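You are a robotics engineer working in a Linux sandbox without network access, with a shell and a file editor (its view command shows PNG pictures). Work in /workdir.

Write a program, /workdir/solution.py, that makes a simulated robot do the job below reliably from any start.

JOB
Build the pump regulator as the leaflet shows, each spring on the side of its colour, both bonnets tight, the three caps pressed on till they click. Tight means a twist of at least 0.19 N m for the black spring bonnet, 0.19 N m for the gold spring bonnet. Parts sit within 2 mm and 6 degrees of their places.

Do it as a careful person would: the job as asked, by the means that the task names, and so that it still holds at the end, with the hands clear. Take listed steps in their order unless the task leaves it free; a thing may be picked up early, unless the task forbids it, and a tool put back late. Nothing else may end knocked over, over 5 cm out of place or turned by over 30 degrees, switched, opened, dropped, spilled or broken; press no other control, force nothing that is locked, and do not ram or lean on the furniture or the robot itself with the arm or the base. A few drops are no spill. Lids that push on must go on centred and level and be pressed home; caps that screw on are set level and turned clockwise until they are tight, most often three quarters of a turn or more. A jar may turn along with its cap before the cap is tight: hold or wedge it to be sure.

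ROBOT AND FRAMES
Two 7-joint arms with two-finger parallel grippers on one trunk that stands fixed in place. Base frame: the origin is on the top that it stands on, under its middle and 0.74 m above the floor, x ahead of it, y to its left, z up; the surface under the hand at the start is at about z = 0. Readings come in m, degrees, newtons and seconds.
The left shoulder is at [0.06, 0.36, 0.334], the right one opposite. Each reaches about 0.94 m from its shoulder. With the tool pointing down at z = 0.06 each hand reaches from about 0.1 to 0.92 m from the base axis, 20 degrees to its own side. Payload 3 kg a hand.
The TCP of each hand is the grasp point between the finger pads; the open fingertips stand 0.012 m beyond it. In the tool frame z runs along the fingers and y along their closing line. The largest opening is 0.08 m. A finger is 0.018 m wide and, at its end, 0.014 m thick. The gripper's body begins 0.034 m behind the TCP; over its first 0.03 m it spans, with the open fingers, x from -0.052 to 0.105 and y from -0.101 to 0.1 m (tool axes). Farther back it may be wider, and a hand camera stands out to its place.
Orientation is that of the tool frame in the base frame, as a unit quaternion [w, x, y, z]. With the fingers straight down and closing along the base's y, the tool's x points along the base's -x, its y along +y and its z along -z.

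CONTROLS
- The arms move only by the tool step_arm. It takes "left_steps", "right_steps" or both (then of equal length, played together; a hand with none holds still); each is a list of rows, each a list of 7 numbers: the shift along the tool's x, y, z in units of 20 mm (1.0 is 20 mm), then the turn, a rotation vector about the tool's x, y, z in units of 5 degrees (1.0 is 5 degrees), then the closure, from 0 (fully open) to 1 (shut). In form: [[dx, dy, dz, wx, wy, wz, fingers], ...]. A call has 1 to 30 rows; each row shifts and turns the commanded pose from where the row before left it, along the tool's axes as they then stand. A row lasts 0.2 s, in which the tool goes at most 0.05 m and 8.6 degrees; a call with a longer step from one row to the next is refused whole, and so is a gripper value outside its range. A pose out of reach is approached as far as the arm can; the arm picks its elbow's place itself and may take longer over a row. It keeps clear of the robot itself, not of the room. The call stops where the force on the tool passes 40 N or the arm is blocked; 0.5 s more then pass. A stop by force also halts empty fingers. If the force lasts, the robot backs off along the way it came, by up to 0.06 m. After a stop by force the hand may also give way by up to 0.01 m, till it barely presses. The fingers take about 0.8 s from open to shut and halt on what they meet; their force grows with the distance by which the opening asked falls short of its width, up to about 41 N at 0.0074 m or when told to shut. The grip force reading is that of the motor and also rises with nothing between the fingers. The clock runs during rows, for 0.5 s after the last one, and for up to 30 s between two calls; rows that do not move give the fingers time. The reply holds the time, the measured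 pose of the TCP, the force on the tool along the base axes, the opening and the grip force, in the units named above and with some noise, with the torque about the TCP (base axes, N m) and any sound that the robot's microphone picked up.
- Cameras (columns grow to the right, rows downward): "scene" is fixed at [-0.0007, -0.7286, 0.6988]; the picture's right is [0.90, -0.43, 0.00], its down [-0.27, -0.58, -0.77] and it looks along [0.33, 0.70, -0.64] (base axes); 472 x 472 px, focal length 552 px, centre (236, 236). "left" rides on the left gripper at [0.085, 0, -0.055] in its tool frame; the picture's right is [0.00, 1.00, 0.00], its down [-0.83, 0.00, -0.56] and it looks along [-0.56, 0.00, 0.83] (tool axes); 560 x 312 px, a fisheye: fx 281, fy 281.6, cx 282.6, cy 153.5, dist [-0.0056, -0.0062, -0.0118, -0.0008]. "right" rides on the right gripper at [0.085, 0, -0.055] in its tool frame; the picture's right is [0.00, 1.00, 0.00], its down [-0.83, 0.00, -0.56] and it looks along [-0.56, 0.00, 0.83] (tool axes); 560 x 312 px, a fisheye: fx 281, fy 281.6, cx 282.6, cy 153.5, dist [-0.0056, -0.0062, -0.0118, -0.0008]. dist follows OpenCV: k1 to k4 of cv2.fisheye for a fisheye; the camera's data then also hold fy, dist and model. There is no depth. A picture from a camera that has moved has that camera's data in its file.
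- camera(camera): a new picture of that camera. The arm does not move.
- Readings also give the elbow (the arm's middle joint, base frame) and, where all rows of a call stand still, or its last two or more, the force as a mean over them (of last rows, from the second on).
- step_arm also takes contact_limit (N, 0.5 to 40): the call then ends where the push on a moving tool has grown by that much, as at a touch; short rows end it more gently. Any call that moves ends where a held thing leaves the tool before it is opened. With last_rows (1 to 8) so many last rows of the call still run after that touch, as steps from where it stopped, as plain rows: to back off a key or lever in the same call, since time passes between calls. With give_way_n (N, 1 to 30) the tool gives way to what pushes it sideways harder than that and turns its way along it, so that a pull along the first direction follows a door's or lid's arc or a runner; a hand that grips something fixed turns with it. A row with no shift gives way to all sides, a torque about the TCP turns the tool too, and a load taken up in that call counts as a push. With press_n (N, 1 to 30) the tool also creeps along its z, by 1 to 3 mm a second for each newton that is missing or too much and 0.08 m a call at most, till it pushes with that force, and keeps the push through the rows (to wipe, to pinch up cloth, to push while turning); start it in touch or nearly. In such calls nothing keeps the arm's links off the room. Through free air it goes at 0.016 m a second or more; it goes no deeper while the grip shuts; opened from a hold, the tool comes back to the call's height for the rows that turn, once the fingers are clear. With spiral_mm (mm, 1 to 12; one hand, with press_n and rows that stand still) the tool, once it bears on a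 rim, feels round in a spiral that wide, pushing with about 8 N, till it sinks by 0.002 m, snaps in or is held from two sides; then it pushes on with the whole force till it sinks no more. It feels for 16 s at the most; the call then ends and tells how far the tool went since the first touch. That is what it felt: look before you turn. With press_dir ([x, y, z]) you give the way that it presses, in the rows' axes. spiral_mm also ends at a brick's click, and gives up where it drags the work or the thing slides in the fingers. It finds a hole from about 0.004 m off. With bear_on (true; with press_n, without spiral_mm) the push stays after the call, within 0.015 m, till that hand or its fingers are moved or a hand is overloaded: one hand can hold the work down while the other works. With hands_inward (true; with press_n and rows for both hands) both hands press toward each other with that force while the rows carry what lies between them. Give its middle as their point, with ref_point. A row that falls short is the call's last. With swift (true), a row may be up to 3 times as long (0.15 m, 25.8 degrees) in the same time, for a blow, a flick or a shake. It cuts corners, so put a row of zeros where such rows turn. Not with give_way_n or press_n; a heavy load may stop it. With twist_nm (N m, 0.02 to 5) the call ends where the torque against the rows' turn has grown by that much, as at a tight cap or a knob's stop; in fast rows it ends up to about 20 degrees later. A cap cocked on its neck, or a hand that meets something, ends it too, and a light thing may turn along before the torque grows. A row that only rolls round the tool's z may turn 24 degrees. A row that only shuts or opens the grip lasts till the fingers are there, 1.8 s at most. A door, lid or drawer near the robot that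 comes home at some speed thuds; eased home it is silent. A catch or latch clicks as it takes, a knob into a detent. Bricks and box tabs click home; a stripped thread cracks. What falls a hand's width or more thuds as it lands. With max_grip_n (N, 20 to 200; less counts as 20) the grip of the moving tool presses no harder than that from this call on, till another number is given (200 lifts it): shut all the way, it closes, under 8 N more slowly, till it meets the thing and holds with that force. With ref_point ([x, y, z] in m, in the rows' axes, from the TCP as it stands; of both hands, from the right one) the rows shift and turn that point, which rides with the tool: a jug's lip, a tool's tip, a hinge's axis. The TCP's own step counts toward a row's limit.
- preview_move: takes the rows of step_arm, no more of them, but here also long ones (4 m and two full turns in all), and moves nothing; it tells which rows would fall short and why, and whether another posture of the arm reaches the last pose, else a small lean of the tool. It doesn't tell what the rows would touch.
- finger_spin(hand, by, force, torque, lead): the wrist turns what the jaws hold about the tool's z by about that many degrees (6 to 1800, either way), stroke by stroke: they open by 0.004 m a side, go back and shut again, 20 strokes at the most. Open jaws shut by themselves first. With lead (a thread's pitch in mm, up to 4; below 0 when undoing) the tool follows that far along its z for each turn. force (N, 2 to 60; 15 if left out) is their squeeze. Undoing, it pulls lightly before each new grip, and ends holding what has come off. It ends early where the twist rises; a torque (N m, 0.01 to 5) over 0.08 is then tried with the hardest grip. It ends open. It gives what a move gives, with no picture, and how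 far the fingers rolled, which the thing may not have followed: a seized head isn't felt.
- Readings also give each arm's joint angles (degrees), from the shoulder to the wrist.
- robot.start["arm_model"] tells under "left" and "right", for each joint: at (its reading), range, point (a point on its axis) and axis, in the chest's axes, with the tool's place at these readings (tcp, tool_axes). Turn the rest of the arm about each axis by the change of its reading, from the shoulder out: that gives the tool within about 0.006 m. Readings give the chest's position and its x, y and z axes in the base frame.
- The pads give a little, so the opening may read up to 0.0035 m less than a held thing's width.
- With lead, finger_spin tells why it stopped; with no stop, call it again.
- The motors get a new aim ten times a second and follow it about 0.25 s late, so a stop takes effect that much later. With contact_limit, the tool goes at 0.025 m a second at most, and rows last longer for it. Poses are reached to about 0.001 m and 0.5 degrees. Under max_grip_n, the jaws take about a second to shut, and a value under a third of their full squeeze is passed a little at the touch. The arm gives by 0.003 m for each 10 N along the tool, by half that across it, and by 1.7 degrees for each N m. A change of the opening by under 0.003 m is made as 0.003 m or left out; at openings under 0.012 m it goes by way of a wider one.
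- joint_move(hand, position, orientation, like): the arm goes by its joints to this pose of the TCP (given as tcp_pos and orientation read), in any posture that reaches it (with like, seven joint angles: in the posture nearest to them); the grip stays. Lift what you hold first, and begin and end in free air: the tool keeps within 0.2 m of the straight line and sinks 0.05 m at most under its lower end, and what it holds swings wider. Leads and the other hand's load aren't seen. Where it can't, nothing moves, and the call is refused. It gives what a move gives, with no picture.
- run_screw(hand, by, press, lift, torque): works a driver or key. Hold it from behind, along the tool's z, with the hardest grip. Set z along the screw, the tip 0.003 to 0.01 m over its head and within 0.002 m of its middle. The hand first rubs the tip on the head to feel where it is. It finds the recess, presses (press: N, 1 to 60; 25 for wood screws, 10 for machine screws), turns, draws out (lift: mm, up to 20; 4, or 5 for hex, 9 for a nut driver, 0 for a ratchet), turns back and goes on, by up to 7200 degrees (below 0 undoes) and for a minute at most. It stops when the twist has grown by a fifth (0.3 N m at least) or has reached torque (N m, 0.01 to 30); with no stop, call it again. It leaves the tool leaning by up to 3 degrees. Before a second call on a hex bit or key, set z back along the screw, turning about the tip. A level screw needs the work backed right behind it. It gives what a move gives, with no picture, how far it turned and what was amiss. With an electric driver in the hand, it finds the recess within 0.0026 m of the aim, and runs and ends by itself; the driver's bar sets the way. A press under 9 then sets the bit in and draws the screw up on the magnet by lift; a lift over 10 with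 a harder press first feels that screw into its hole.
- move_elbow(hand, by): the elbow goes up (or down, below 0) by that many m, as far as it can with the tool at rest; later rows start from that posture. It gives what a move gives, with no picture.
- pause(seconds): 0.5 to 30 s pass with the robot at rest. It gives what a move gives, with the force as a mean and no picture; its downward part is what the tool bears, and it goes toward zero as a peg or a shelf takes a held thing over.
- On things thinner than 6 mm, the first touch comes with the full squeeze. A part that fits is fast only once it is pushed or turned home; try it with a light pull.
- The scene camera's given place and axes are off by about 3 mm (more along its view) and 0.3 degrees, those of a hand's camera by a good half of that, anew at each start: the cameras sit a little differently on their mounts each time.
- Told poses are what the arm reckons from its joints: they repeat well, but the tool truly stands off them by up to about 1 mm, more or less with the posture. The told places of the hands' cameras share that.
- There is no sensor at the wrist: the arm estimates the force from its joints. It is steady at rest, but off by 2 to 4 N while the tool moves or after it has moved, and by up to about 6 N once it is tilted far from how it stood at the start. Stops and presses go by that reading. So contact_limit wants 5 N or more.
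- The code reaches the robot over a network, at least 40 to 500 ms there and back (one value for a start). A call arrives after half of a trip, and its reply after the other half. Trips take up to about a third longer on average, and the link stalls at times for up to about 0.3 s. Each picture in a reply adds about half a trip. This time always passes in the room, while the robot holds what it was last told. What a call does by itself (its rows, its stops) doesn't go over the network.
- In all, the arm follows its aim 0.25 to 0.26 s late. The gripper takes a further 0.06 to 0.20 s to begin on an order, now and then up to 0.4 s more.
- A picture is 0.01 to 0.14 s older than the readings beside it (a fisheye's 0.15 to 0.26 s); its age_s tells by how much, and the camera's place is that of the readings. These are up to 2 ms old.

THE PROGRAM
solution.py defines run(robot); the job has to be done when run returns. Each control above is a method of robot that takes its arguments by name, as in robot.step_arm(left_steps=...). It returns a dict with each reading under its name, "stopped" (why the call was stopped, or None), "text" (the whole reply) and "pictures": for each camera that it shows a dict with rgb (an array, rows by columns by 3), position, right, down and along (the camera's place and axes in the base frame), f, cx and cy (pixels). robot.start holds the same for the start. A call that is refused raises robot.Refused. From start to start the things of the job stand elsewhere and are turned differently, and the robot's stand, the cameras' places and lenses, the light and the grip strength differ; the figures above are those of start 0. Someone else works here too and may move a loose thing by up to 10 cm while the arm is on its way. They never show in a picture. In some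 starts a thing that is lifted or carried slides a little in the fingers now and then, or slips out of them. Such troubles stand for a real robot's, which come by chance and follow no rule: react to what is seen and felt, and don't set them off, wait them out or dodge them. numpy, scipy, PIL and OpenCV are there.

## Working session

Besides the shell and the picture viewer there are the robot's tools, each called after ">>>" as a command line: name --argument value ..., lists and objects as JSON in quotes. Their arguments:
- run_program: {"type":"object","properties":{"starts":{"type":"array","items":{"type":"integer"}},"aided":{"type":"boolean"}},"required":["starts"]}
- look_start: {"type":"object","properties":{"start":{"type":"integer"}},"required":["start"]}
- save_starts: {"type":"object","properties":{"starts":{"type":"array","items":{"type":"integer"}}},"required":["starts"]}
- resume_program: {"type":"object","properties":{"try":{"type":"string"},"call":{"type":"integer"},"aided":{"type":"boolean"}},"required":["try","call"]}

Start 0 reads:
t: 0.0
left_tcp_pos: [0.6469, 0.1504, 0.3637]
left_orientation: [0.0, 0.0, 1.0, 0.0]
left_contact_force: [0.0, 0.0, 0.0]
left_torque: [0.0, 0.0, 0.0]
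left_grip_width: 0.0799
left_grasp_force: 0.1
left_joint angles: [14.1, 12.1, 6.0, 98.2, -1.4, 69.9, 20.5]
left_elbow: [0.2, 0.316, 0.6261]
right_tcp_pos: [0.4223, -0.3444, 0.3401]
right_orientation: [0.0, 0.0, 1.0, 0.0]
right_contact_force: [0.0, 0.0, 0.0]
right_torque: [0.0, 0.0, 0.0]
right_grip_width: 0.0799
right_grasp_force: 0.0
right_joint angles: [2.4, -33.7, 0.1, 149.9, 0.0, 63.8, 2.4]
right_elbow: [-0.0461, -0.3641, 0.6428]
chest position: [-0.0001, 0.0, 0.334]
chest axes: [[1.0, 0.0, 0.0], [0.0, 1.0, 0.0], [0.0, 0.0, 1.0]]
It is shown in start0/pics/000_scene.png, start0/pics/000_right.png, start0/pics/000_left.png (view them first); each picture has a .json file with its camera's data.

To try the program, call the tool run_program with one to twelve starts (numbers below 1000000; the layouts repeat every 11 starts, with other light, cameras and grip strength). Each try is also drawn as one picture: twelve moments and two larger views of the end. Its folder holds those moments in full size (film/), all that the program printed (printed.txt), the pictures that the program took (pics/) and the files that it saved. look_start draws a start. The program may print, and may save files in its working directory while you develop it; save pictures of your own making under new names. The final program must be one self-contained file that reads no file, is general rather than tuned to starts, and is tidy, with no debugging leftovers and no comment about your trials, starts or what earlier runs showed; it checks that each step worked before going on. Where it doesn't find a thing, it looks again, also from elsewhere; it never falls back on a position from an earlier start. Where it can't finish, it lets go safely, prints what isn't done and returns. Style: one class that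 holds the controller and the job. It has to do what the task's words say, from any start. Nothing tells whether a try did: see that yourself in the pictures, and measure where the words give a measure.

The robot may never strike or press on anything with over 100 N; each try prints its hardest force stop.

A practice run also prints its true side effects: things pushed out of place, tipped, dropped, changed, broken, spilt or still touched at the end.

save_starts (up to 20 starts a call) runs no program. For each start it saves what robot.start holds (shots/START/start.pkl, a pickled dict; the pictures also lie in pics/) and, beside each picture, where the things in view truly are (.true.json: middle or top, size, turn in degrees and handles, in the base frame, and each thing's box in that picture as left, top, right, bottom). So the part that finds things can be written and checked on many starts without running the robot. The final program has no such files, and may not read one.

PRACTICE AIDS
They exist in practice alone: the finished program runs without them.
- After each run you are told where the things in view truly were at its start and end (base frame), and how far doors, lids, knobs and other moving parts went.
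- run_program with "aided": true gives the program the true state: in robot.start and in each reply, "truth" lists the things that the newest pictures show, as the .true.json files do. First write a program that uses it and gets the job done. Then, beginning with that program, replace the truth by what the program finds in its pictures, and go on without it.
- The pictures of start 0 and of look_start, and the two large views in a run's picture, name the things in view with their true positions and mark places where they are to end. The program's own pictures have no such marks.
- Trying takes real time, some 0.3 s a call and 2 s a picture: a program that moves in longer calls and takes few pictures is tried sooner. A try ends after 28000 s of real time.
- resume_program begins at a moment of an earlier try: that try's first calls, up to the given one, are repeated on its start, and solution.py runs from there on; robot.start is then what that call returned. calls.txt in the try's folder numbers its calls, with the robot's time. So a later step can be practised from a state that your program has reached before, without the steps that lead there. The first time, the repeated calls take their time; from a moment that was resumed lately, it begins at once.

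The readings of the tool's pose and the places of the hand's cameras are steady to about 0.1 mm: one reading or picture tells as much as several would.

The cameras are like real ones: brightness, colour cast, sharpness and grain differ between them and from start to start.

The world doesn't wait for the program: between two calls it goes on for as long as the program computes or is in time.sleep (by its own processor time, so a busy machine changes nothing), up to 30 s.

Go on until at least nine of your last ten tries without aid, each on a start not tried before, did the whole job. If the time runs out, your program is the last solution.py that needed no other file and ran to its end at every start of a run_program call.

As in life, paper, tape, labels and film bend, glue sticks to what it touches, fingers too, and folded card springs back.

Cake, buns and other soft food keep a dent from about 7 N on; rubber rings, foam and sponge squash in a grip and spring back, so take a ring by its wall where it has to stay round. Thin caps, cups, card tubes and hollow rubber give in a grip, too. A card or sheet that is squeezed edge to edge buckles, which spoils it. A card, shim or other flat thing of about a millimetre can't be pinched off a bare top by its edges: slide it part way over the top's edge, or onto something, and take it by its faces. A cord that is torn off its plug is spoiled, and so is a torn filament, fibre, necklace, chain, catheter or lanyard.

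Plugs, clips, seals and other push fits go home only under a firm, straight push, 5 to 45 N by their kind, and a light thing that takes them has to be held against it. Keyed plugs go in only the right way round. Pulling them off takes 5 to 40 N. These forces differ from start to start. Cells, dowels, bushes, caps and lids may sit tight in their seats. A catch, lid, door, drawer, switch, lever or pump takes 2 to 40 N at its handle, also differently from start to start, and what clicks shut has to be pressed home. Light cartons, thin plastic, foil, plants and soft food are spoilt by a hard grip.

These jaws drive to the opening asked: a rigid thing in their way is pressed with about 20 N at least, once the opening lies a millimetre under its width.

```bash
cd /workdir; ls -laR . | head -50; cat start0/pics/*.json; nproc; python3 -c "import cv2, scipy, numpy; print(cv2.__version__, scipy.__version__, numpy.__version__)"; pip list 2>/dev/null | head -50
```

```text
.:
total 16
drwxr-xr-x  4 agent agent 4096 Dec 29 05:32 .
drwxr-xr-x 22 root  root  4096 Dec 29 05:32 ..
drwxr-xr-x  2 agent agent 4096 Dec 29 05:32 pics
drwxr-xr-x  3 agent agent 4096 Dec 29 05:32 start0

./pics:
total 8
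drwxr-xr-x 2 agent agent 4096 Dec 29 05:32 .
drwxr-xr-x 4 agent agent 4096 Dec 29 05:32 ..

./start0:
total 12
drwxr-xr-x 3 agent agent 4096 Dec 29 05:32 .
drwxr-xr-x 4 agent agent 4096 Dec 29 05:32 ..
drwxr-xr-x 2 agent agent 4096 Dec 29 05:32 pics

./start0/pics:
total 908
drwxr-xr-x 2 agent agent   4096 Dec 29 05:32 .
drwxr-xr-x 3 agent agent   4096 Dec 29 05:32 ..
-rw-r--r-- 1 agent agent    271 Jan  1  1970 000_left.json
-rw-r--r-- 1 agent agent 287298 Jan  1  1970 000_left.png
-rw-r--r-- 1 agent agent    273 Jan  1  1970 000_right.json
-rw-r--r-- 1 agent agent 272700 Jan  1  1970 000_right.png
-rw-r--r-- 1 agent agent    197 Jan  1  1970 000_scene.json
-rw-r--r-- 1 agent agent 343028 Jan  1  1970 000_scene.png
{"position": [0.5616, 0.1504, 0.4185], "right": [-0.0004, 1.0, 0.0], "down": [0.8265, 0.0003, 0.5629], "along": [0.5629, 0.0002, -0.8265], "f": 281.0, "cx": 282.6, "cy": 153.5, "fy": 281.6, "dist": [-0.0056, -0.0062, -0.0118, -0.0008], "model": "fisheye", "age_s": 0.166}{"position": [0.337, -0.3438, 0.3956], "right": [-0.001, 1.0, -0.0003], "down": [0.8263, 0.001, 0.5632], "along": [0.5632, 0.0003, -0.8263], "f": 281.0, "cx": 282.6, "cy": 153.5, "fy": 281.6, "dist": [-0.0056, -0.0062, -0.0118, -0.0008], "model": "fisheye", "age_s": 0.222}{"position": [-0.0007, -0.7286, 0.6988], "right": [0.9028, -0.4301, 0.0], "down": [-0.274, -0.5751, -0.7709], "along": [0.3315, 0.6959, -0.637], "f": 551.7, "cx": 236.0, "cy": 236.0, "age_s": 0.08}2
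4.12.0 1.16.1 2.3.5
```

View /workdir/start0/pics/000_scene.png

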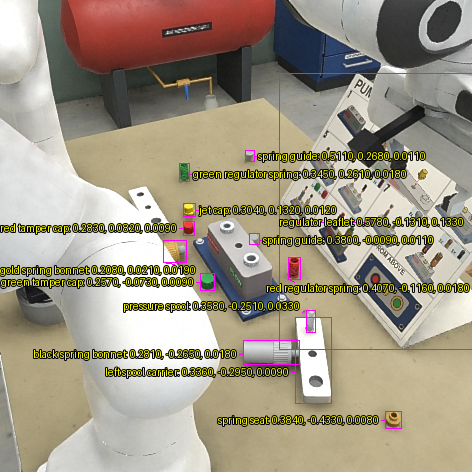

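View /workdir/start0/pics/000_right.png

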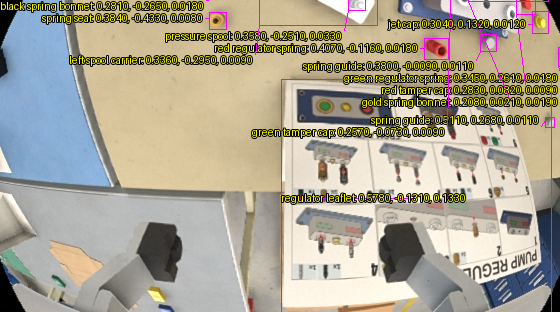

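View /workdir/start0/pics/000_left.png

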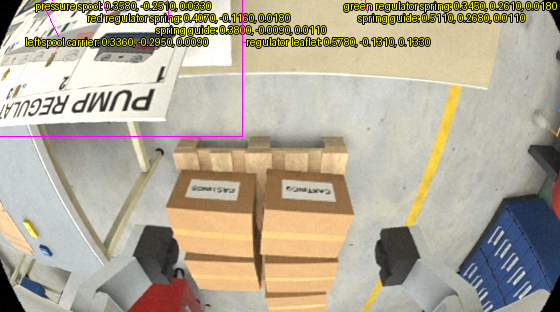

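>>> save_starts --starts '[0,1,2,3,4,5,6,7,8,9,10]'

```text
shots/0: start.pkl, pics/000_scene.true.json, pics/000_right.true.json, pics/000_left.true.json
shots/1: start.pkl, pics/000_scene.true.json, pics/000_right.true.json, pics/000_left.true.json
shots/2: start.pkl, pics/000_scene.true.json, pics/000_right.true.json, pics/000_left.true.json
shots/3: start.pkl, pics/000_scene.true.json, pics/000_right.true.json, pics/000_left.true.json
shots/4: start.pkl, pics/000_scene.true.json, pics/000_right.true.json, pics/000_left.true.json
shots/5: start.pkl, pics/000_scene.true.json, pics/000_right.true.json, pics/000_left.true.json
shots/6: start.pkl, pics/000_scene.true.json, pics/000_right.true.json, pics/000_left.true.json
shots/7: start.pkl, pics/000_scene.true.json, pics/000_right.true.json, pics/000_left.true.json
shots/8: start.pkl, pics/000_scene.true.json, pics/000_right.true.json, pics/000_left.true.json
shots/9: start.pkl, pics/000_scene.true.json, pics/000_right.true.json, pics/000_left.true.json
shots/10: start.pkl, pics/000_scene.true.json, pics/000_right.true.json, pics/000_left.true.json
```

```bash
cd /workdir; ls shots/0 shots/0/pics; cat shots/0/pics/000_scene.true.json; echo; python3 -c "
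import pickle
d=pickle.load(open('shots/0/start.pkl','rb'))
for k,v in d.items():
    if k=='pictures':
        for c,p in v.items(): print(c,{a:(b if a!='rgb' else b.shape) for a,b in p.items()})
    else: print(k,v)
"; python3 --version; python3 -c "import torch" ; python3 -c "import sklearn"; python3 -c "import matplotlib"; python3 -c "import mujoco"; which gcc g++; free -g
```

```text
shots/0:
pics
start.pkl

shots/0/pics:
000_left.json
000_left.png
000_left.true.json
000_right.json
000_right.png
000_right.true.json
000_scene.json
000_scene.png
000_scene.true.json
{"time_s": 0.0, "things": [{"name": "pressure spool", "centre": [0.358, -0.251, 0.033], "size": [0.012, 0.012, 0.053], "yaw": -116.0, "tilt": 0, "foot_top_z": [0.006, 0.059], "box": [306, 310, 315, 332]}, {"name": "red regulator spring", "centre": [0.407, -0.116, 0.018], "size": [0.02, 0.02, 0.036], "yaw": -119.0, "tilt": 0, "foot_top_z": [0.0, 0.036], "box": [288, 257, 300, 279]}, {"name": "spring guide", "centre": [0.38, -0.009, 0.011], "size": [0.021, 0.021, 0.021], "yaw": 116.0, "tilt": 0, "foot_top_z": [0.0, 0.021], "box": [249, 233, 259, 244]}, {"name": "spring seat", "centre": [0.384, -0.433, 0.008], "size": [0.021, 0.021, 0.015], "yaw": -42.0, "tilt": 0, "foot_top_z": [0.0, 0.015], "box": [385, 411, 401, 428]}, {"name": "green regulator spring", "centre": [0.345, 0.261, 0.018], "size": [0.02, 0.02, 0.036], "yaw": -58.0, "tilt": 0, "foot_top_z": [0.0, 0.036], "box": [179, 163, 189, 181]}, {"name": "spring guide", "centre": [0.511, 0.268, 0.011], "size": [0.021, 0.021, 0.021], "yaw": -91.0, "tilt": 0, "foot_top_z": [0.0, 0.021], "box": [245, 150, 254, 161]}, {"name": "black spring bonnet", "centre": [0.281, -0.265, 0.018], "size": [0.035, 0.035, 0.084], "yaw": -162.0, "tilt": 89, "foot_top_z": [-0.001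, 0.036], "box": [243, 340, 299, 364]}, {"name": "red tamper cap", "centre": [0.283, 0.082, 0.009], "size": [0.021, 0.021, 0.018], "yaw": 28.0, "tilt": 0, "foot_top_z": [0.0, 0.018], "box": [183, 221, 194, 235]}, {"name": "gold spring bonnet", "centre": [0.208, 0.021, 0.019], "size": [0.039, 0.039, 0.084], "yaw": 168.0, "tilt": 89, "foot_top_z": [-0.001, 0.04], "box": [163, 240, 186, 262]}, {"name": "green tamper cap", "centre": [0.257, -0.073, 0.009], "size": [0.025, 0.025, 0.018], "yaw": -119.0, "tilt": 0, "foot_top_z": [0.0, 0.018], "box": [200, 273, 214, 290]}, {"name": "jet cap", "centre": [0.304, 0.132, 0.012], "size": [0.024, 0.024, 0.023], "yaw": 30.0, "tilt": 0, "foot_top_z": [0.0, 0.023], "box": [183, 203, 195, 216]}, {"name": "left spool carrier", "centre": [0.336, -0.295, 0.009], "size": [0.15, 0.04, 0.018], "yaw": -116.0, "tilt": 0, "foot_top_z": [0.0, 0.018], "box": [295, 317, 331, 403]}, {"name": "regulator leaflet", "centre": [0.578, -0.131, 0.133], "size": [0.42, 0.193, 0.265], "yaw": -92.0, "tilt": 0, "foot_top_z": [0.0, 0.265], "box": [279, 73, 472, 349]}]}
stopped None
text t: 0.0
left_tcp_pos: [0.6469, 0.1504, 0.3637]
left_orientation: [0.0, 0.0, 1.0, 0.0]
left_contact_force: [0.0, 0.0, 0.0]
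left_torque: [0.0, 0.0, 0.0]
left_grip_width: 0.0799
left_grasp_force: 0.1
left_joint angles: [14.1, 12.1, 6.0, 98.2, -1.4, 69.9, 20.5]
left_elbow: [0.2, 0.316, 0.6261]
right_tcp_pos: [0.4223, -0.3444, 0.3401]
right_orientation: [0.0, 0.0, 1.0, 0.0]
right_contact_force: [0.0, 0.0, 0.0]
right_torque: [0.0, 0.0, 0.0]
right_grip_width: 0.0799
right_grasp_force: 0.0
right_joint angles: [2.4, -33.7, 0.1, 149.9, 0.0, 63.8, 2.4]
right_elbow: [-0.0461, -0.3641, 0.6428]
chest position: [-0.0001, 0.0, 0.334]
chest axes: [[1.0, 0.0, 0.0], [0.0, 1.0, 0.0], [0.0, 0.0, 1.0]]
t 0.0
left_tcp_pos [0.6469, 0.1504, 0.3637]
left_orientation [0.0, 0.0, 1.0, 0.0]
left_contact_force [0.0, 0.0, 0.0]
left_torque [0.0, 0.0, 0.0]
left_grip_width 0.0799
left_grasp_force 0.1
left_joint angles [14.1, 12.1, 6.0, 98.2, -1.4, 69.9, 20.5]
left_elbow [0.2, 0.316, 0.6261]
right_tcp_pos [0.4223, -0.3444, 0.3401]
right_orientation [0.0, 0.0, 1.0, 0.0]
right_contact_force [0.0, 0.0, 0.0]
right_torque [0.0, 0.0, 0.0]
right_grip_width 0.0799
right_grasp_force 0.0
right_joint angles [2.4, -33.7, 0.1, 149.9, 0.0, 63.8, 2.4]
right_elbow [-0.0461, -0.3641, 0.6428]
chest position [-0.0001, 0.0, 0.334]
chest axes [[1.0, 0.0, 0.0], [0.0, 1.0, 0.0], [0.0, 0.0, 1.0]]
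scene {'position': array([-7.000e-04, -7.286e-01,  6.988e-01]), 'right': array([ 0.9028, -0.4301,  0.    ]), 'down': array([-0.274 , -0.5751, -0.7709]), 'along': array([ 0.3315,  0.6959, -0.637 ]), 'f': 551.7, 'cx': 236.0, 'cy': 236.0, 'age_s': 0.08, 'rgb': (472, 472, 3)}
right {'position': array([ 0.337 , -0.3438,  0.3956]), 'right': array([-1.e-03,  1.e+00, -3.e-04]), 'down': array([0.8263, 0.001 , 0.5632]), 'along': array([ 5.632e-01,  3.000e-04, -8.263e-01]), 'f': 281.0, 'cx': 282.6, 'cy': 153.5, 'fy': 281.6, 'dist': array([-0.0056, -0.0062, -0.0118, -0.0008]), 'model': 'fisheye', 'age_s': 0.222, 'rgb': (312, 560, 3)}
left {'position': array([0.5616, 0.1504, 0.4185]), 'right': array([-4.e-04,  1.e+00,  0.e+00]), 'down': array([8.265e-01, 3.000e-04, 5.629e-01]), 'along': array([ 5.629e-01,  2.000e-04, -8.265e-01]), 'f': 281.0, 'cx': 282.6, 'cy': 153.5, 'fy': 281.6, 'dist': array([-0.0056, -0.0062, -0.0118, -0.0008]), 'model': 'fisheye', 'age_s': 0.166, 'rgb': (312, 560, 3)}
arm_model {'left': {'at': [14.15, 12.06, 6.04, 98.16, -1.35, 69.88, 20.51], 'range': [[-164.0, 164.0], [-99.0, 99.0], [-164.0, 164.0], [6.0, 174.0], [-164.0, 164.0], [-33.0, 179.0], [-209.0, 119.0]], 'point': [[0.06, 0.36, 0.0], [0.06, 0.36, 0.0], [0.124, 0.3439, 0.3091], [0.1997, 0.3158, 0.2919], [0.5646, 0.1813, 0.237], [0.5646, 0.1813, 0.237], [0.647, 0.1505, 0.13]], 'axis': [[0.0, 0.0, -1.0], [0.2444, 0.9697, 0.0], [-0.2027, 0.0511, -0.9779], [0.3429, 0.9391, -0.022], [-0.8792, 0.3291, 0.3445], [0.3507, 0.9365, 0.0002], [0.0006, -0.0004, 1.0]], 'slides': [False, False, False, False, False, False, False], 'tcp': [0.6469, 0.1505, 0.03], 'tool_axes': [[-1.0, 0.0003, 0.0006], [0.0003, 1.0, 0.0004], [-0.0006, 0.0004, -1.0]]}, 'right': {'at': [2.4, -33.66, 0.07, 149.87, 0.05, 63.8, 2.42], 'range': [[-164.0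, 164.0], [-99.0, 99.0], [-164.0, 164.0], [6.0, 174.0], [-164.0, 164.0], [-33.0, 179.0], [-209.0, 119.0]], 'point': [[0.06, -0.36, 0.0], [0.06, -0.36, 0.0], [-0.115, -0.3673, 0.2631], [-0.0464, -0.3644, 0.3088], [0.3342, -0.3481, 0.2132], [0.3342, -0.3481, 0.2132], [0.4221, -0.3443, 0.1062]], 'axis': [[0.0, 0.0, 1.0], [-0.0419, 0.9991, 0.0], [-0.5537, -0.0232, 0.8324], [-0.0429, 0.9991, -0.0007], [0.8963, 0.0382, -0.4417], [-0.0425, 0.9991, 0.0001], [-0.0002, 0.0001, -1.0]], 'slides': [False, False, False, False, False, False, False], 'tcp': [0.4221, -0.3443, 0.0062], 'tool_axes': [[-1.0, -0.0003, 0.0002], [-0.0003, 1.0, 0.0001], [-0.0002, 0.0001, -1.0]]}}
Python 3.13.15
               total        used        free      shared  buff/cache   available
Mem:               3           0           3           0           0           3
Swap:              0           0           0Traceback (most recent call last):
  File "<string>", line 1, in <module>
    import torch
ModuleNotFoundError: No module named 'torch'
Traceback (most recent call last):
  File "<string>", line 1, in <module>
    import sklearn
ModuleNotFoundError: No module named 'sklearn'
Traceback (most recent call last):
  File "<string>", line 1, in <module>
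    import matplotlib
ModuleNotFoundError: No module named 'matplotlib'
which: no gcc in (/usr/local/sbin:/usr/local/bin:/usr/sbin:/usr/bin:/sbin:/bin)
which: no g++ in (/usr/local/sbin:/usr/local/bin:/usr/sbin:/usr/bin:/sbin:/bin)
```

```bash
cd /workdir; python3 -c "
import json,glob
for s in range(11):
    th={}
    for c in ['scene','left','right']:
        for t in json.load(open(f'shots/{s}/pics/000_{c}.true.json'))['things']:
            th[(t['name'],tuple(t['centre']))]=t
    print('==',s)
    for k in sorted(th):
        t=th[k]; print('  ',t['name'],t['centre'],t['size'],t['yaw'],t['tilt'],t['foot_top_z'], {a:b for a,b in t.items() if a not in ('name','centre','size','yaw','tilt','foot_top_z','box')} or '')
"
python3 -c "
import cv2,numpy as np
ims=[cv2.imread(f'/workdir/shots/{s}/pics/000_scene.png') for s in range(11)]
ims.append(ims[0]*0)
cv2.imwrite('/tmp/a.png',np.vstack([np.hstack(ims[i*4:i*4+4]) for i in range(3)]))
"
```

```text
== 0
   black spring bonnet [0.281, -0.265, 0.018] [0.035, 0.035, 0.084] -162.0 89 [-0.001, 0.036] 
   gold spring bonnet [0.208, 0.021, 0.019] [0.039, 0.039, 0.084] 168.0 89 [-0.001, 0.04] 
   green regulator spring [0.345, 0.261, 0.018] [0.02, 0.02, 0.036] -58.0 0 [0.0, 0.036] 
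   green tamper cap [0.257, -0.073, 0.009] [0.025, 0.025, 0.018] -119.0 0 [0.0, 0.018] 
   jet cap [0.304, 0.132, 0.012] [0.024, 0.024, 0.023] 30.0 0 [0.0, 0.023] 
   left spool carrier [0.336, -0.295, 0.009] [0.15, 0.04, 0.018] -116.0 0 [0.0, 0.018] 
   pressure spool [0.358, -0.251, 0.033] [0.012, 0.012, 0.053] -116.0 0 [0.006, 0.059] 
   red regulator spring [0.407, -0.116, 0.018] [0.02, 0.02, 0.036] -119.0 0 [0.0, 0.036] 
   red tamper cap [0.283, 0.082, 0.009] [0.021, 0.021, 0.018] 28.0 0 [0.0, 0.018] 
   regulator leaflet [0.578, -0.131, 0.133] [0.42, 0.193, 0.265] -92.0 0 [0.0, 0.265] 
   spring guide [0.38, -0.009, 0.011] [0.021, 0.021, 0.021] 116.0 0 [0.0, 0.021] 
   spring guide [0.511, 0.268, 0.011] [0.021, 0.021, 0.021] -91.0 0 [0.0, 0.021] 
   spring seat [0.384, -0.433, 0.008] [0.021, 0.021, 0.015] -42.0 0 [0.0, 0.015] 
== 1
   black spring bonnet [0.485, -0.312, 0.017] [0.035, 0.035, 0.084] -33.0 89 [-0.001, 0.036] 
   damping jet [0.222, -0.125, 0.009] [0.013, 0.013, 0.018] -103.0 0 [0.0, 0.018] 
   flow spool [0.385, -0.065, 0.027] [0.015, 0.015, 0.053] 112.0 0 [0.0, 0.053] 
   gold spring bonnet [0.245, -0.017, 0.019] [0.039, 0.039, 0.084] 78.0 89 [-0.001, 0.04] 
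   green regulator spring [0.311, 0.34, 0.018] [0.02, 0.02, 0.036] -76.0 0 [0.0, 0.036] 
   green tamper cap [0.102, -0.209, 0.009] [0.025, 0.025, 0.018] 111.0 0 [0.0, 0.018] 
   jet cap [0.165, 0.067, 0.012] [0.024, 0.024, 0.023] -22.0 0 [0.0, 0.023] 
   pressure spool [0.254, -0.275, 0.033] [0.012, 0.012, 0.053] -102.0 0 [0.006, 0.059] 
   red regulator spring [0.09, -0.102, 0.018] [0.02, 0.02, 0.036] -136.0 0 [0.0, 0.036] 
   red tamper cap [0.093, 0.165, 0.009] [0.021, 0.021, 0.018] 47.0 0 [0.0, 0.018] 
   regulator leaflet [0.534, -0.001, 0.133] [0.42, 0.193, 0.265] -92.0 0 [0.0, 0.265] 
   spring guide [0.137, -0.095, 0.011] [0.021, 0.021, 0.021] -70.0 0 [0.0, 0.021] 
   spring guide [0.249, -0.165, 0.011] [0.021, 0.021, 0.021] -31.0 0 [0.0, 0.021] 
   spring seat [0.089, 0.244, 0.008] [0.021, 0.021, 0.015] 95.0 0 [0.0, 0.015] 
   spring seat [0.371, -0.368, 0.008] [0.021, 0.021, 0.015] 28.0 0 [0.0, 0.015] 
== 2
   black spring bonnet [0.328, -0.052, 0.017] [0.035, 0.035, 0.084] -137.0 89 [-0.001, 0.036] 
   damping jet [0.263, 0.042, 0.009] [0.013, 0.013, 0.018] 145.0 0 [0.0, 0.018] 
   flow spool [0.084, 0.208, 0.027] [0.015, 0.015, 0.053] -162.0 0 [0.0, 0.053] 
   gold spring bonnet [0.411, 0.423, 0.019] [0.039, 0.039, 0.084] -17.0 89 [-0.001, 0.04] 
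   green regulator spring [0.198, 0.535, 0.018] [0.02, 0.02, 0.036] 116.0 0 [0.0, 0.036] 
   green tamper cap [0.256, 0.193, 0.009] [0.025, 0.025, 0.018] 107.0 0 [0.0, 0.018] 
   jet cap [0.133, 0.244, 0.012] [0.024, 0.024, 0.023] -94.0 0 [0.0, 0.023] 
   pressure spool [0.23, -0.06, 0.033] [0.012, 0.012, 0.053] -90.0 0 [0.006, 0.059] 
   red regulator spring [0.285, -0.186, 0.018] [0.02, 0.02, 0.036] -39.0 0 [0.0, 0.036] 
   red tamper cap [0.023, 0.205, 0.009] [0.021, 0.021, 0.018] 101.0 0 [0.0, 0.018] 
   regulator leaflet [0.564, 0.136, 0.133] [0.42, 0.193, 0.265] -92.0 0 [0.0, 0.265] 
   right spool carrier [0.23, 0.37, 0.009] [0.15, 0.04, 0.018] -90.0 0 [0.0, 0.018] 
   spring guide [0.382, 0.195, 0.011] [0.021, 0.021, 0.021] 126.0 0 [0.0, 0.021] 
   spring guide [0.425, -0.199, 0.011] [0.021, 0.021, 0.021] 77.0 0 [0.0, 0.021] 
   spring seat [0.088, 0.141, 0.008] [0.021, 0.021, 0.015] 130.0 0 [0.0, 0.015] 
   spring seat [0.205, 0.194, 0.008] [0.021, 0.021, 0.015] -112.0 0 [0.0, 0.015] 
== 3
   black spring bonnet [0.401, -0.235, 0.017] [0.035, 0.035, 0.084] -135.0 89 [-0.001, 0.036] 
   damping jet [0.155, 0.019, 0.009] [0.013, 0.013, 0.018] -60.0 0 [0.0, 0.018] 
   flow spool [0.296, 0.258, 0.027] [0.015, 0.015, 0.053] 115.0 0 [0.0, 0.053] 
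   gold spring bonnet [0.094, 0.179, 0.019] [0.039, 0.039, 0.084] -101.0 89 [-0.001, 0.04] 
   green regulator spring [0.176, 0.069, 0.018] [0.02, 0.02, 0.036] -104.0 0 [0.0, 0.036] 
   green tamper cap [0.195, -0.09, 0.009] [0.025, 0.025, 0.018] 111.0 0 [0.0, 0.018] 
   jet cap [0.118, 0.007, 0.012] [0.024, 0.024, 0.023] 10.0 0 [0.0, 0.023] 
   pressure spool [0.259, -0.068, 0.033] [0.012, 0.012, 0.053] -85.0 0 [0.006, 0.059] 
   red regulator spring [0.41, -0.045, 0.018] [0.02, 0.02, 0.036] 111.0 0 [0.0, 0.036] 
   red tamper cap [0.368, 0.311, 0.009] [0.021, 0.021, 0.018] 65.0 0 [0.0, 0.018] 
   regulator leaflet [0.56, 0.028, 0.133] [0.42, 0.193, 0.265] -91.0 0 [0.0, 0.265] 
   spring guide [0.323, -0.289, 0.011] [0.021, 0.021, 0.021] 54.0 0 [0.0, 0.021] 
   spring guide [0.478, 0.278, 0.011] [0.021, 0.021, 0.021] 43.0 0 [0.0, 0.021] 
   spring seat [0.202, -0.202, 0.008] [0.021, 0.021, 0.015] -116.0 0 [0.0, 0.015] 
   spring seat [0.228, 0.122, 0.008] [0.021, 0.021, 0.015] -83.0 0 [0.0, 0.015] 
== 4
   black spring bonnet [0.34, -0.022, 0.017] [0.035, 0.035, 0.084] -7.0 89 [-0.001, 0.036] 
   damping jet [0.227, -0.154, 0.009] [0.013, 0.013, 0.018] 170.0 0 [0.0, 0.018] 
   flow spool [0.237, 0.241, 0.027] [0.015, 0.015, 0.053] -42.0 0 [0.0, 0.053] 
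   gold spring bonnet [0.158, 0.222, 0.019] [0.039, 0.039, 0.084] 137.0 89 [-0.001, 0.04] 
   green regulator spring [0.192, 0.132, 0.018] [0.02, 0.02, 0.036] 108.0 0 [0.0, 0.036] 
   green tamper cap [0.212, 0.082, 0.009] [0.025, 0.025, 0.018] -112.0 0 [0.0, 0.018] 
   jet cap [0.139, -0.071, 0.012] [0.024, 0.024, 0.023] 41.0 0 [0.0, 0.023] 
   left spool carrier [0.203, -0.052, 0.009] [0.15, 0.04, 0.018] -90.0 0 [0.0, 0.018] 
   pressure spool [0.203, -0.002, 0.033] [0.012, 0.012, 0.053] -90.0 0 [0.006, 0.059] 
   red regulator spring [0.146, 0.07, 0.018] [0.02, 0.02, 0.036] 13.0 0 [0.0, 0.036] 
   red tamper cap [0.307, 0.252, 0.009] [0.021, 0.021, 0.018] -89.0 0 [0.0, 0.018] 
   regulator leaflet [0.567, 0.161, 0.133] [0.42, 0.193, 0.265] -90.0 0 [0.0, 0.265] 
   spring guide [0.268, 0.166, 0.011] [0.021, 0.021, 0.021] 136.0 0 [0.0, 0.021] 
   spring guide [0.363, 0.429, 0.011] [0.021, 0.021, 0.021] 151.0 0 [0.0, 0.021] 
   spring seat [0.303, 0.368, 0.008] [0.021, 0.021, 0.015] 18.0 0 [0.0, 0.015] 
   spring seat [0.428, -0.083, 0.008] [0.021, 0.021, 0.015] -8.0 0 [0.0, 0.015] 
== 5
   black spring bonnet [0.446, -0.382, 0.017] [0.035, 0.035, 0.084] 49.0 89 [-0.001, 0.036] 
   damping jet [0.068, 0.116, 0.009] [0.013, 0.013, 0.018] 5.0 0 [0.0, 0.018] 
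   flow spool [0.434, 0.412, 0.027] [0.015, 0.015, 0.053] -11.0 0 [0.0, 0.053] 
   gold spring bonnet [0.363, 0.21, 0.019] [0.039, 0.039, 0.084] -112.0 89 [-0.001, 0.04] 
   green regulator spring [0.052, 0.199, 0.018] [0.02, 0.02, 0.036] 143.0 0 [0.0, 0.036] 
   green tamper cap [0.319, -0.093, 0.009] [0.025, 0.025, 0.018] -54.0 0 [0.0, 0.018] 
   jet cap [0.389, 0.004, 0.012] [0.024, 0.024, 0.023] -16.0 0 [0.0, 0.023] 
   pressure spool [0.098, -0.094, 0.033] [0.012, 0.012, 0.053] -92.0 0 [0.006, 0.059] 
   red regulator spring [0.208, 0.094, 0.018] [0.02, 0.02, 0.036] -122.0 0 [0.0, 0.036] 
   red tamper cap [0.377, 0.358, 0.009] [0.021, 0.021, 0.018] -30.0 0 [0.0, 0.018] 
   regulator leaflet [0.568, 0.018, 0.133] [0.42, 0.193, 0.265] -89.0 0 [0.0, 0.265] 
   spring guide [0.129, 0.032, 0.011] [0.021, 0.021, 0.021] 46.0 0 [0.0, 0.021] 
   spring guide [0.246, -0.24, 0.011] [0.021, 0.021, 0.021] -9.0 0 [0.0, 0.021] 
   spring seat [0.02, -0.116, 0.008] [0.021, 0.021, 0.015] -58.0 0 [0.0, 0.015] 
   spring seat [0.212, 0.038, 0.008] [0.021, 0.021, 0.015] 122.0 0 [0.0, 0.015] 
== 6
   black spring bonnet [0.338, -0.091, 0.017] [0.035, 0.035, 0.084] 161.0 89 [-0.001, 0.036] 
   damping jet [0.241, 0.15, 0.009] [0.013, 0.013, 0.018] 180.0 0 [0.0, 0.018] 
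   flow spool [0.222, 0.106, 0.027] [0.015, 0.015, 0.053] -44.0 0 [0.0, 0.053] 
   gold spring bonnet [0.4, 0.098, 0.019] [0.039, 0.039, 0.084] 67.0 89 [-0.001, 0.04] 
   green regulator spring [0.426, 0.322, 0.018] [0.02, 0.02, 0.036] 107.0 0 [0.0, 0.036] 
   green tamper cap [0.106, 0.007, 0.009] [0.025, 0.025, 0.018] 166.0 0 [0.0, 0.018] 
   pressure spool [0.245, -0.032, 0.033] [0.012, 0.012, 0.053] -94.0 0 [0.006, 0.059] 
   red regulator spring [0.473, -0.225, 0.018] [0.02, 0.02, 0.036] -39.0 0 [0.0, 0.036] 
   red tamper cap [0.407, 0.48, 0.009] [0.021, 0.021, 0.018] -161.0 0 [0.0, 0.018] 
   regulator leaflet [0.571, 0.184, 0.133] [0.42, 0.193, 0.265] -91.0 0 [0.0, 0.265] 
   spring guide [0.291, 0.502, 0.011] [0.021, 0.021, 0.021] -124.0 0 [0.0, 0.021] 
   spring guide [0.296, -0.159, 0.011] [0.021, 0.021, 0.021] -157.0 0 [0.0, 0.021] 
   spring seat [0.186, -0.046, 0.008] [0.021, 0.021, 0.015] -168.0 0 [0.0, 0.015] 
   spring seat [0.245, 0.04, 0.008] [0.021, 0.021, 0.015] 128.0 0 [0.0, 0.015] 
== 7
   black spring bonnet [0.133, -0.067, 0.017] [0.035, 0.035, 0.084] 66.0 89 [-0.001, 0.036] 
   damping jet [0.315, 0.008, 0.009] [0.013, 0.013, 0.018] 29.0 0 [0.0, 0.018] 
   flow spool [0.383, 0.268, 0.027] [0.015, 0.015, 0.053] 20.0 0 [0.0, 0.053] 
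   gold spring bonnet [0.087, 0.155, 0.019] [0.039, 0.039, 0.084] 158.0 89 [-0.001, 0.04] 
   green regulator spring [0.261, 0.174, 0.018] [0.02, 0.02, 0.036] 70.0 0 [0.0, 0.036] 
   green tamper cap [0.411, 0.154, 0.009] [0.025, 0.025, 0.018] 113.0 0 [0.0, 0.018] 
   pressure spool [0.209, -0.016, 0.033] [0.012, 0.012, 0.053] -86.0 0 [0.006, 0.059] 
   red regulator spring [0.428, 0.023, 0.018] [0.02, 0.02, 0.036] 9.0 0 [0.0, 0.036] 
   red tamper cap [0.401, 0.345, 0.009] [0.021, 0.021, 0.018] 13.0 0 [0.0, 0.018] 
   regulator leaflet [0.574, 0.056, 0.133] [0.42, 0.193, 0.265] -88.0 0 [0.0, 0.265] 
   right spool carrier [0.23, 0.37, 0.009] [0.15, 0.04, 0.018] -90.0 0 [0.0, 0.018] 
   spring guide [0.183, 0.05, 0.011] [0.021, 0.021, 0.021] -18.0 0 [0.0, 0.021] 
   spring guide [0.312, -0.173, 0.011] [0.021, 0.021, 0.021] 123.0 0 [0.0, 0.021] 
   spring seat [0.242, 0.085, 0.008] [0.021, 0.021, 0.015] -138.0 0 [0.0, 0.015] 
   spring seat [0.419, 0.396, 0.008] [0.021, 0.021, 0.015] -8.0 0 [0.0, 0.015] 
== 8
   black spring bonnet [0.399, 0.134, 0.017] [0.035, 0.035, 0.084] -104.0 89 [-0.001, 0.036] 
   damping jet [0.209, 0.107, 0.009] [0.013, 0.013, 0.018] -105.0 0 [0.0, 0.018] 
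   flow spool [0.316, 0.276, 0.027] [0.015, 0.015, 0.053] -5.0 0 [0.0, 0.053] 
   gold spring bonnet [0.237, 0.007, 0.019] [0.039, 0.039, 0.084] -105.0 89 [-0.001, 0.04] 
   green regulator spring [0.335, 0.159, 0.018] [0.02, 0.02, 0.036] 35.0 0 [0.0, 0.036] 
   green tamper cap [0.376, -0.245, 0.009] [0.025, 0.025, 0.018] -94.0 0 [0.0, 0.018] 
   jet cap [0.171, -0.02, 0.012] [0.024, 0.024, 0.023] 14.0 0 [0.0, 0.023] 
   left spool carrier [0.231, -0.261, 0.009] [0.15, 0.04, 0.018] -83.0 0 [0.0, 0.018] 
   pressure spool [0.225, -0.211, 0.033] [0.012, 0.012, 0.053] -83.0 0 [0.006, 0.059] 
   red regulator spring [0.345, -0.161, 0.018] [0.02, 0.02, 0.036] 70.0 0 [0.0, 0.036] 
   red tamper cap [0.229, 0.147, 0.009] [0.021, 0.021, 0.018] -116.0 0 [0.0, 0.018] 
   regulator leaflet [0.567, 0.135, 0.133] [0.42, 0.193, 0.265] -94.0 0 [0.0, 0.265] 
   spring guide [0.168, 0.147, 0.011] [0.021, 0.021, 0.021] 124.0 0 [0.0, 0.021] 
   spring guide [0.357, -0.355, 0.011] [0.021, 0.021, 0.021] 172.0 0 [0.0, 0.021] 
   spring seat [0.376, 0.257, 0.008] [0.021, 0.021, 0.015] 117.0 0 [0.0, 0.015] 
   spring seat [0.399, 0.053, 0.008] [0.021, 0.021, 0.015] 66.0 0 [0.0, 0.015] 
== 9
   black spring bonnet [0.452, -0.343, 0.017] [0.035, 0.035, 0.084] 59.0 89 [-0.001, 0.036] 
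   damping jet [0.379, -0.05, 0.009] [0.013, 0.013, 0.018] -115.0 0 [0.0, 0.018] 
   flow spool [0.379, 0.071, 0.027] [0.015, 0.015, 0.053] 73.0 0 [0.0, 0.053] 
   gold spring bonnet [0.424, 0.233, 0.019] [0.039, 0.039, 0.084] 97.0 89 [-0.001, 0.04] 
   green regulator spring [0.252, 0.025, 0.018] [0.02, 0.02, 0.036] 27.0 0 [0.0, 0.036] 
   green tamper cap [0.113, -0.081, 0.009] [0.025, 0.025, 0.018] 158.0 0 [0.0, 0.018] 
   jet cap [0.421, 0.029, 0.012] [0.024, 0.024, 0.023] -164.0 0 [0.0, 0.023] 
   left spool carrier [0.185, -0.275, 0.009] [0.15, 0.04, 0.018] -76.0 0 [0.0, 0.018] 
   pressure spool [0.173, -0.227, 0.033] [0.012, 0.012, 0.053] -76.0 0 [0.006, 0.059] 
   red regulator spring [0.159, -0.062, 0.018] [0.02, 0.02, 0.036] -148.0 0 [0.0, 0.036] 
   red tamper cap [0.161, 0.177, 0.009] [0.021, 0.021, 0.018] 148.0 0 [0.0, 0.018] 
   regulator leaflet [0.574, -0.039, 0.133] [0.42, 0.193, 0.265] -88.0 0 [0.0, 0.265] 
   spring guide [0.13, -0.151, 0.011] [0.021, 0.021, 0.021] 72.0 0 [0.0, 0.021] 
   spring guide [0.309, 0.058, 0.011] [0.021, 0.021, 0.021] -119.0 0 [0.0, 0.021] 
   spring seat [0.114, 0.199, 0.008] [0.021, 0.021, 0.015] -68.0 0 [0.0, 0.015] 
   spring seat [0.277, -0.261, 0.008] [0.021, 0.021, 0.015] 24.0 0 [0.0, 0.015] 
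== 10
   black spring bonnet [0.39, -0.034, 0.017] [0.035, 0.035, 0.084] -83.0 89 [-0.001, 0.036] 
   damping jet [0.15, 0.236, 0.009] [0.013, 0.013, 0.018] -158.0 0 [0.0, 0.018] 
   flow spool [0.296, 0.329, 0.027] [0.015, 0.015, 0.053] 151.0 0 [0.0, 0.053] 
   gold spring bonnet [0.358, 0.425, 0.019] [0.039, 0.039, 0.084] 152.0 89 [-0.001, 0.04] 
   green regulator spring [0.279, 0.476, 0.018] [0.02, 0.02, 0.036] -141.0 0 [0.0, 0.036] 
   green tamper cap [0.375, -0.163, 0.009] [0.025, 0.025, 0.018] 2.0 0 [0.0, 0.018] 
   jet cap [0.394, 0.222, 0.012] [0.024, 0.024, 0.023] -16.0 0 [0.0, 0.023] 
   pressure spool [0.249, 0.015, 0.033] [0.012, 0.012, 0.053] -104.0 0 [0.006, 0.059] 
   red regulator spring [0.335, -0.071, 0.018] [0.02, 0.02, 0.036] -73.0 0 [0.0, 0.036] 
   red tamper cap [0.11, 0.207, 0.009] [0.021, 0.021, 0.018] -79.0 0 [0.0, 0.018] 
   regulator leaflet [0.577, 0.132, 0.133] [0.42, 0.193, 0.265] -91.0 0 [0.0, 0.265] 
   right spool carrier [0.23, 0.32, 0.009] [0.15, 0.04, 0.018] -90.0 0 [0.0, 0.018] 
   spring guide [0.192, 0.12, 0.011] [0.021, 0.021, 0.021] -51.0 0 [0.0, 0.021] 
   spring guide [0.38, 0.091, 0.011] [0.021, 0.021, 0.021] 5.0 0 [0.0, 0.021] 
   spring seat [0.121, 0.085, 0.008] [0.021, 0.021, 0.015] -143.0 0 [0.0, 0.015] 
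   spring seat [0.344, -0.357, 0.008] [0.021, 0.021, 0.015] 9.0 0 [0.0, 0.015] 
```

View /tmp/a.png

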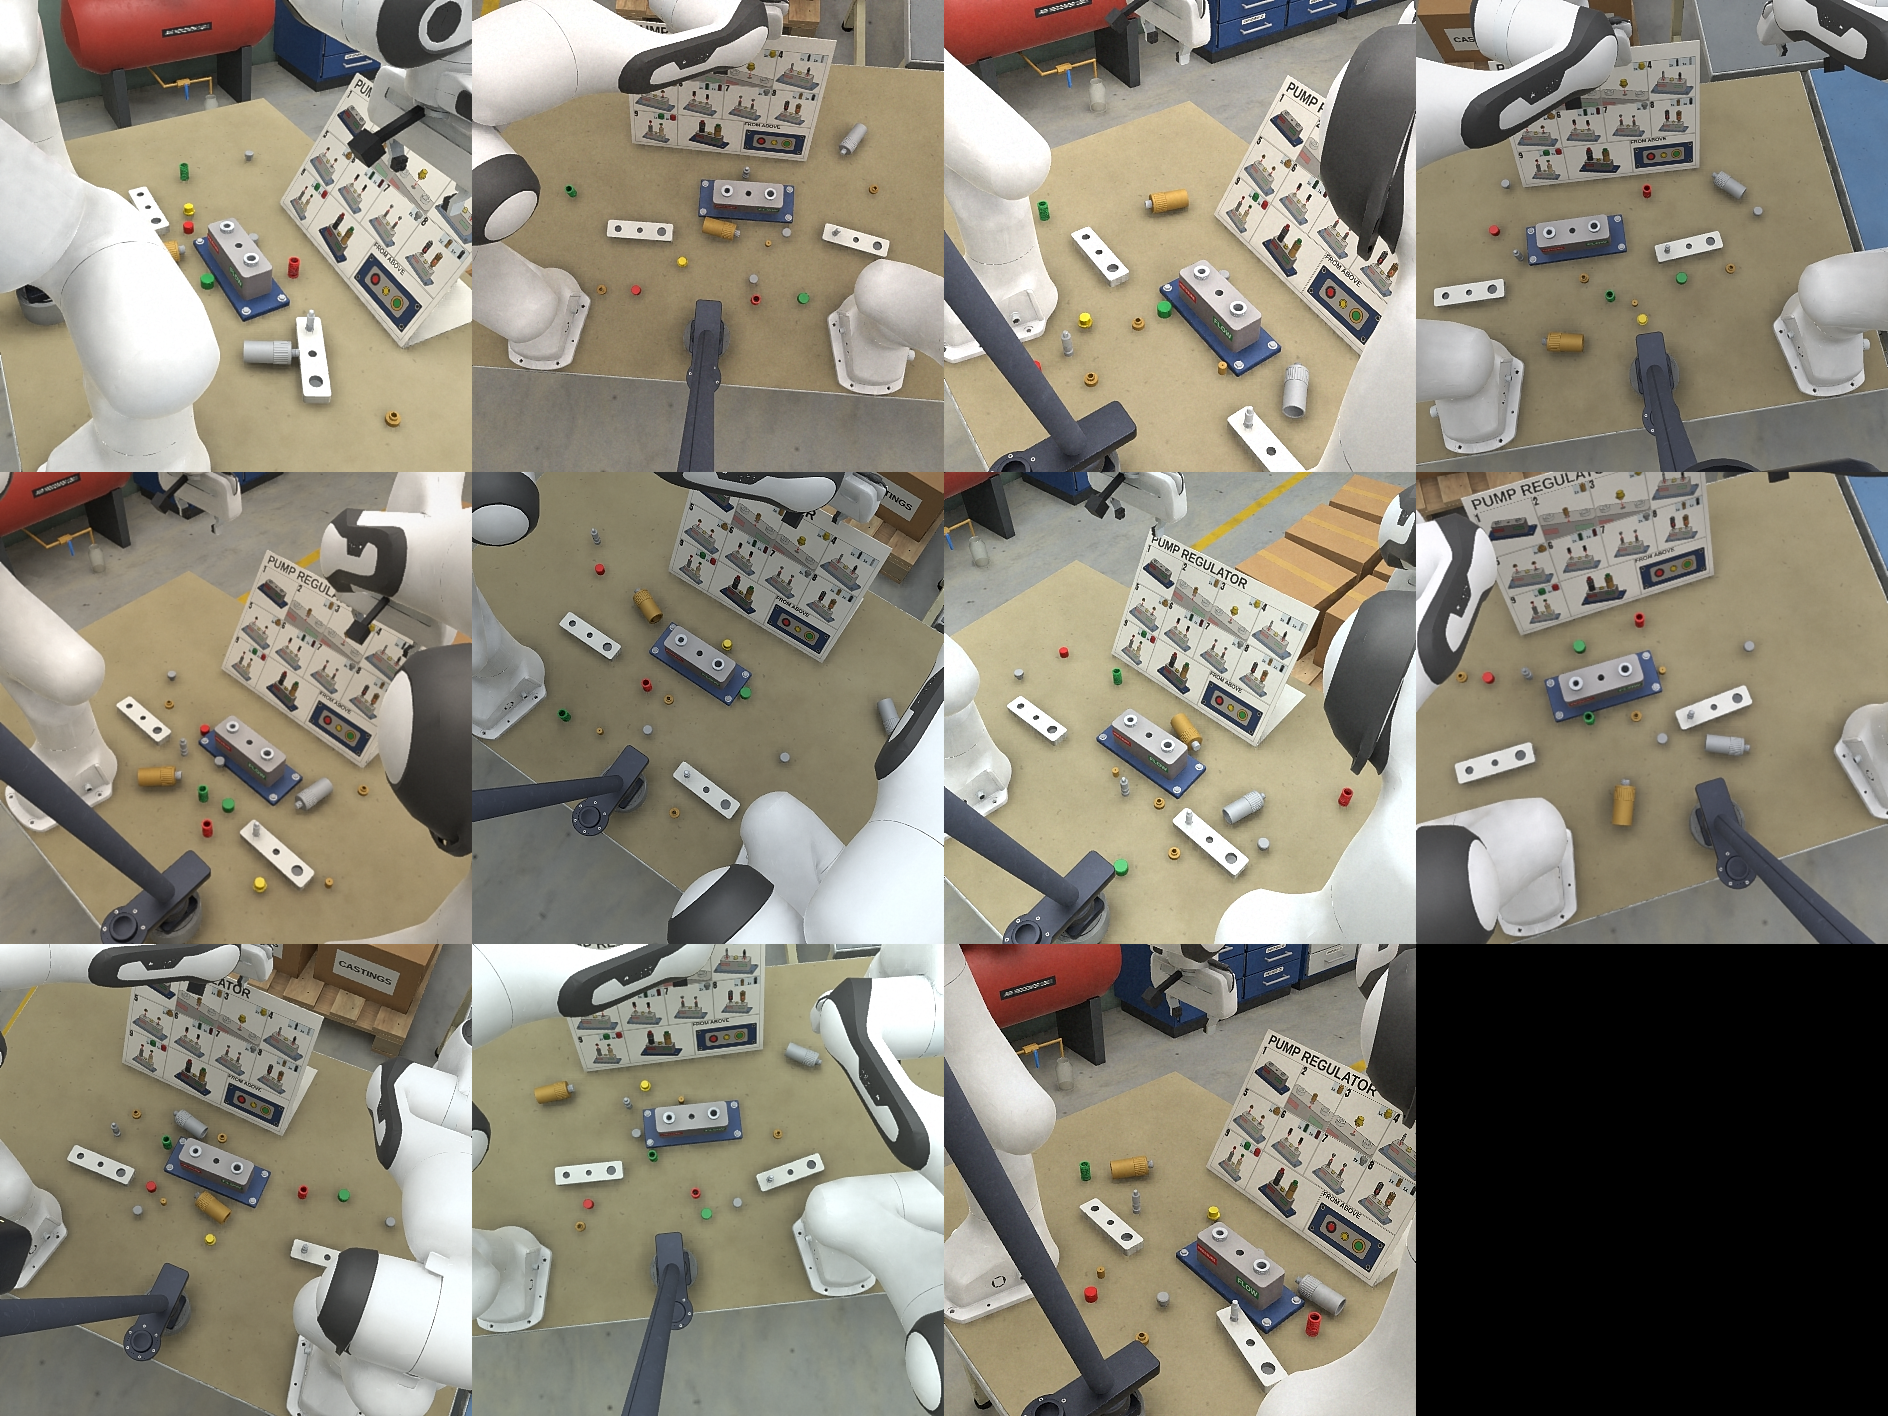

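>>> look_start --start 9

```text
t: 0.0
left_tcp_pos: [0.5548, -0.0749, 0.2949]
left_orientation: [0.0, 0.0, 1.0, 0.0]
left_contact_force: [0.0, 0.0, 0.0]
left_torque: [0.0, 0.0, 0.0]
left_grip_width: 0.0799
left_grasp_force: 0.0
left_joint angles: [38.4, 21.0, 3.3, 95.5, -1.4, 63.5, 42.2]
left_elbow: [0.206, 0.2381, 0.5991]
right_tcp_pos: [0.3614, -0.3735, 0.3246]
right_orientation: [-0.001, 0.0, 1.0, -0.002]
right_contact_force: [0.0, 0.0, 0.0]
right_torque: [0.0, 0.0, 0.0]
right_grip_width: 0.0799
right_grasp_force: 0.0
right_joint angles: [-0.8, -46.1, -1.6, 160.1, -1.4, 66.1, -1.3]
right_elbow: [-0.1101, -0.3599, 0.6128]
chest position: [0.0001, -0.0, 0.3339]
chest axes: [[1.0, 0.0, 0.0], [0.0, 1.0, 0.0], [0.0, 0.0, 1.0]]
pictures: runs/002_start9/pics/000_scene.png, runs/002_start9/pics/000_right.png, runs/002_start9/pics/000_left.png
```

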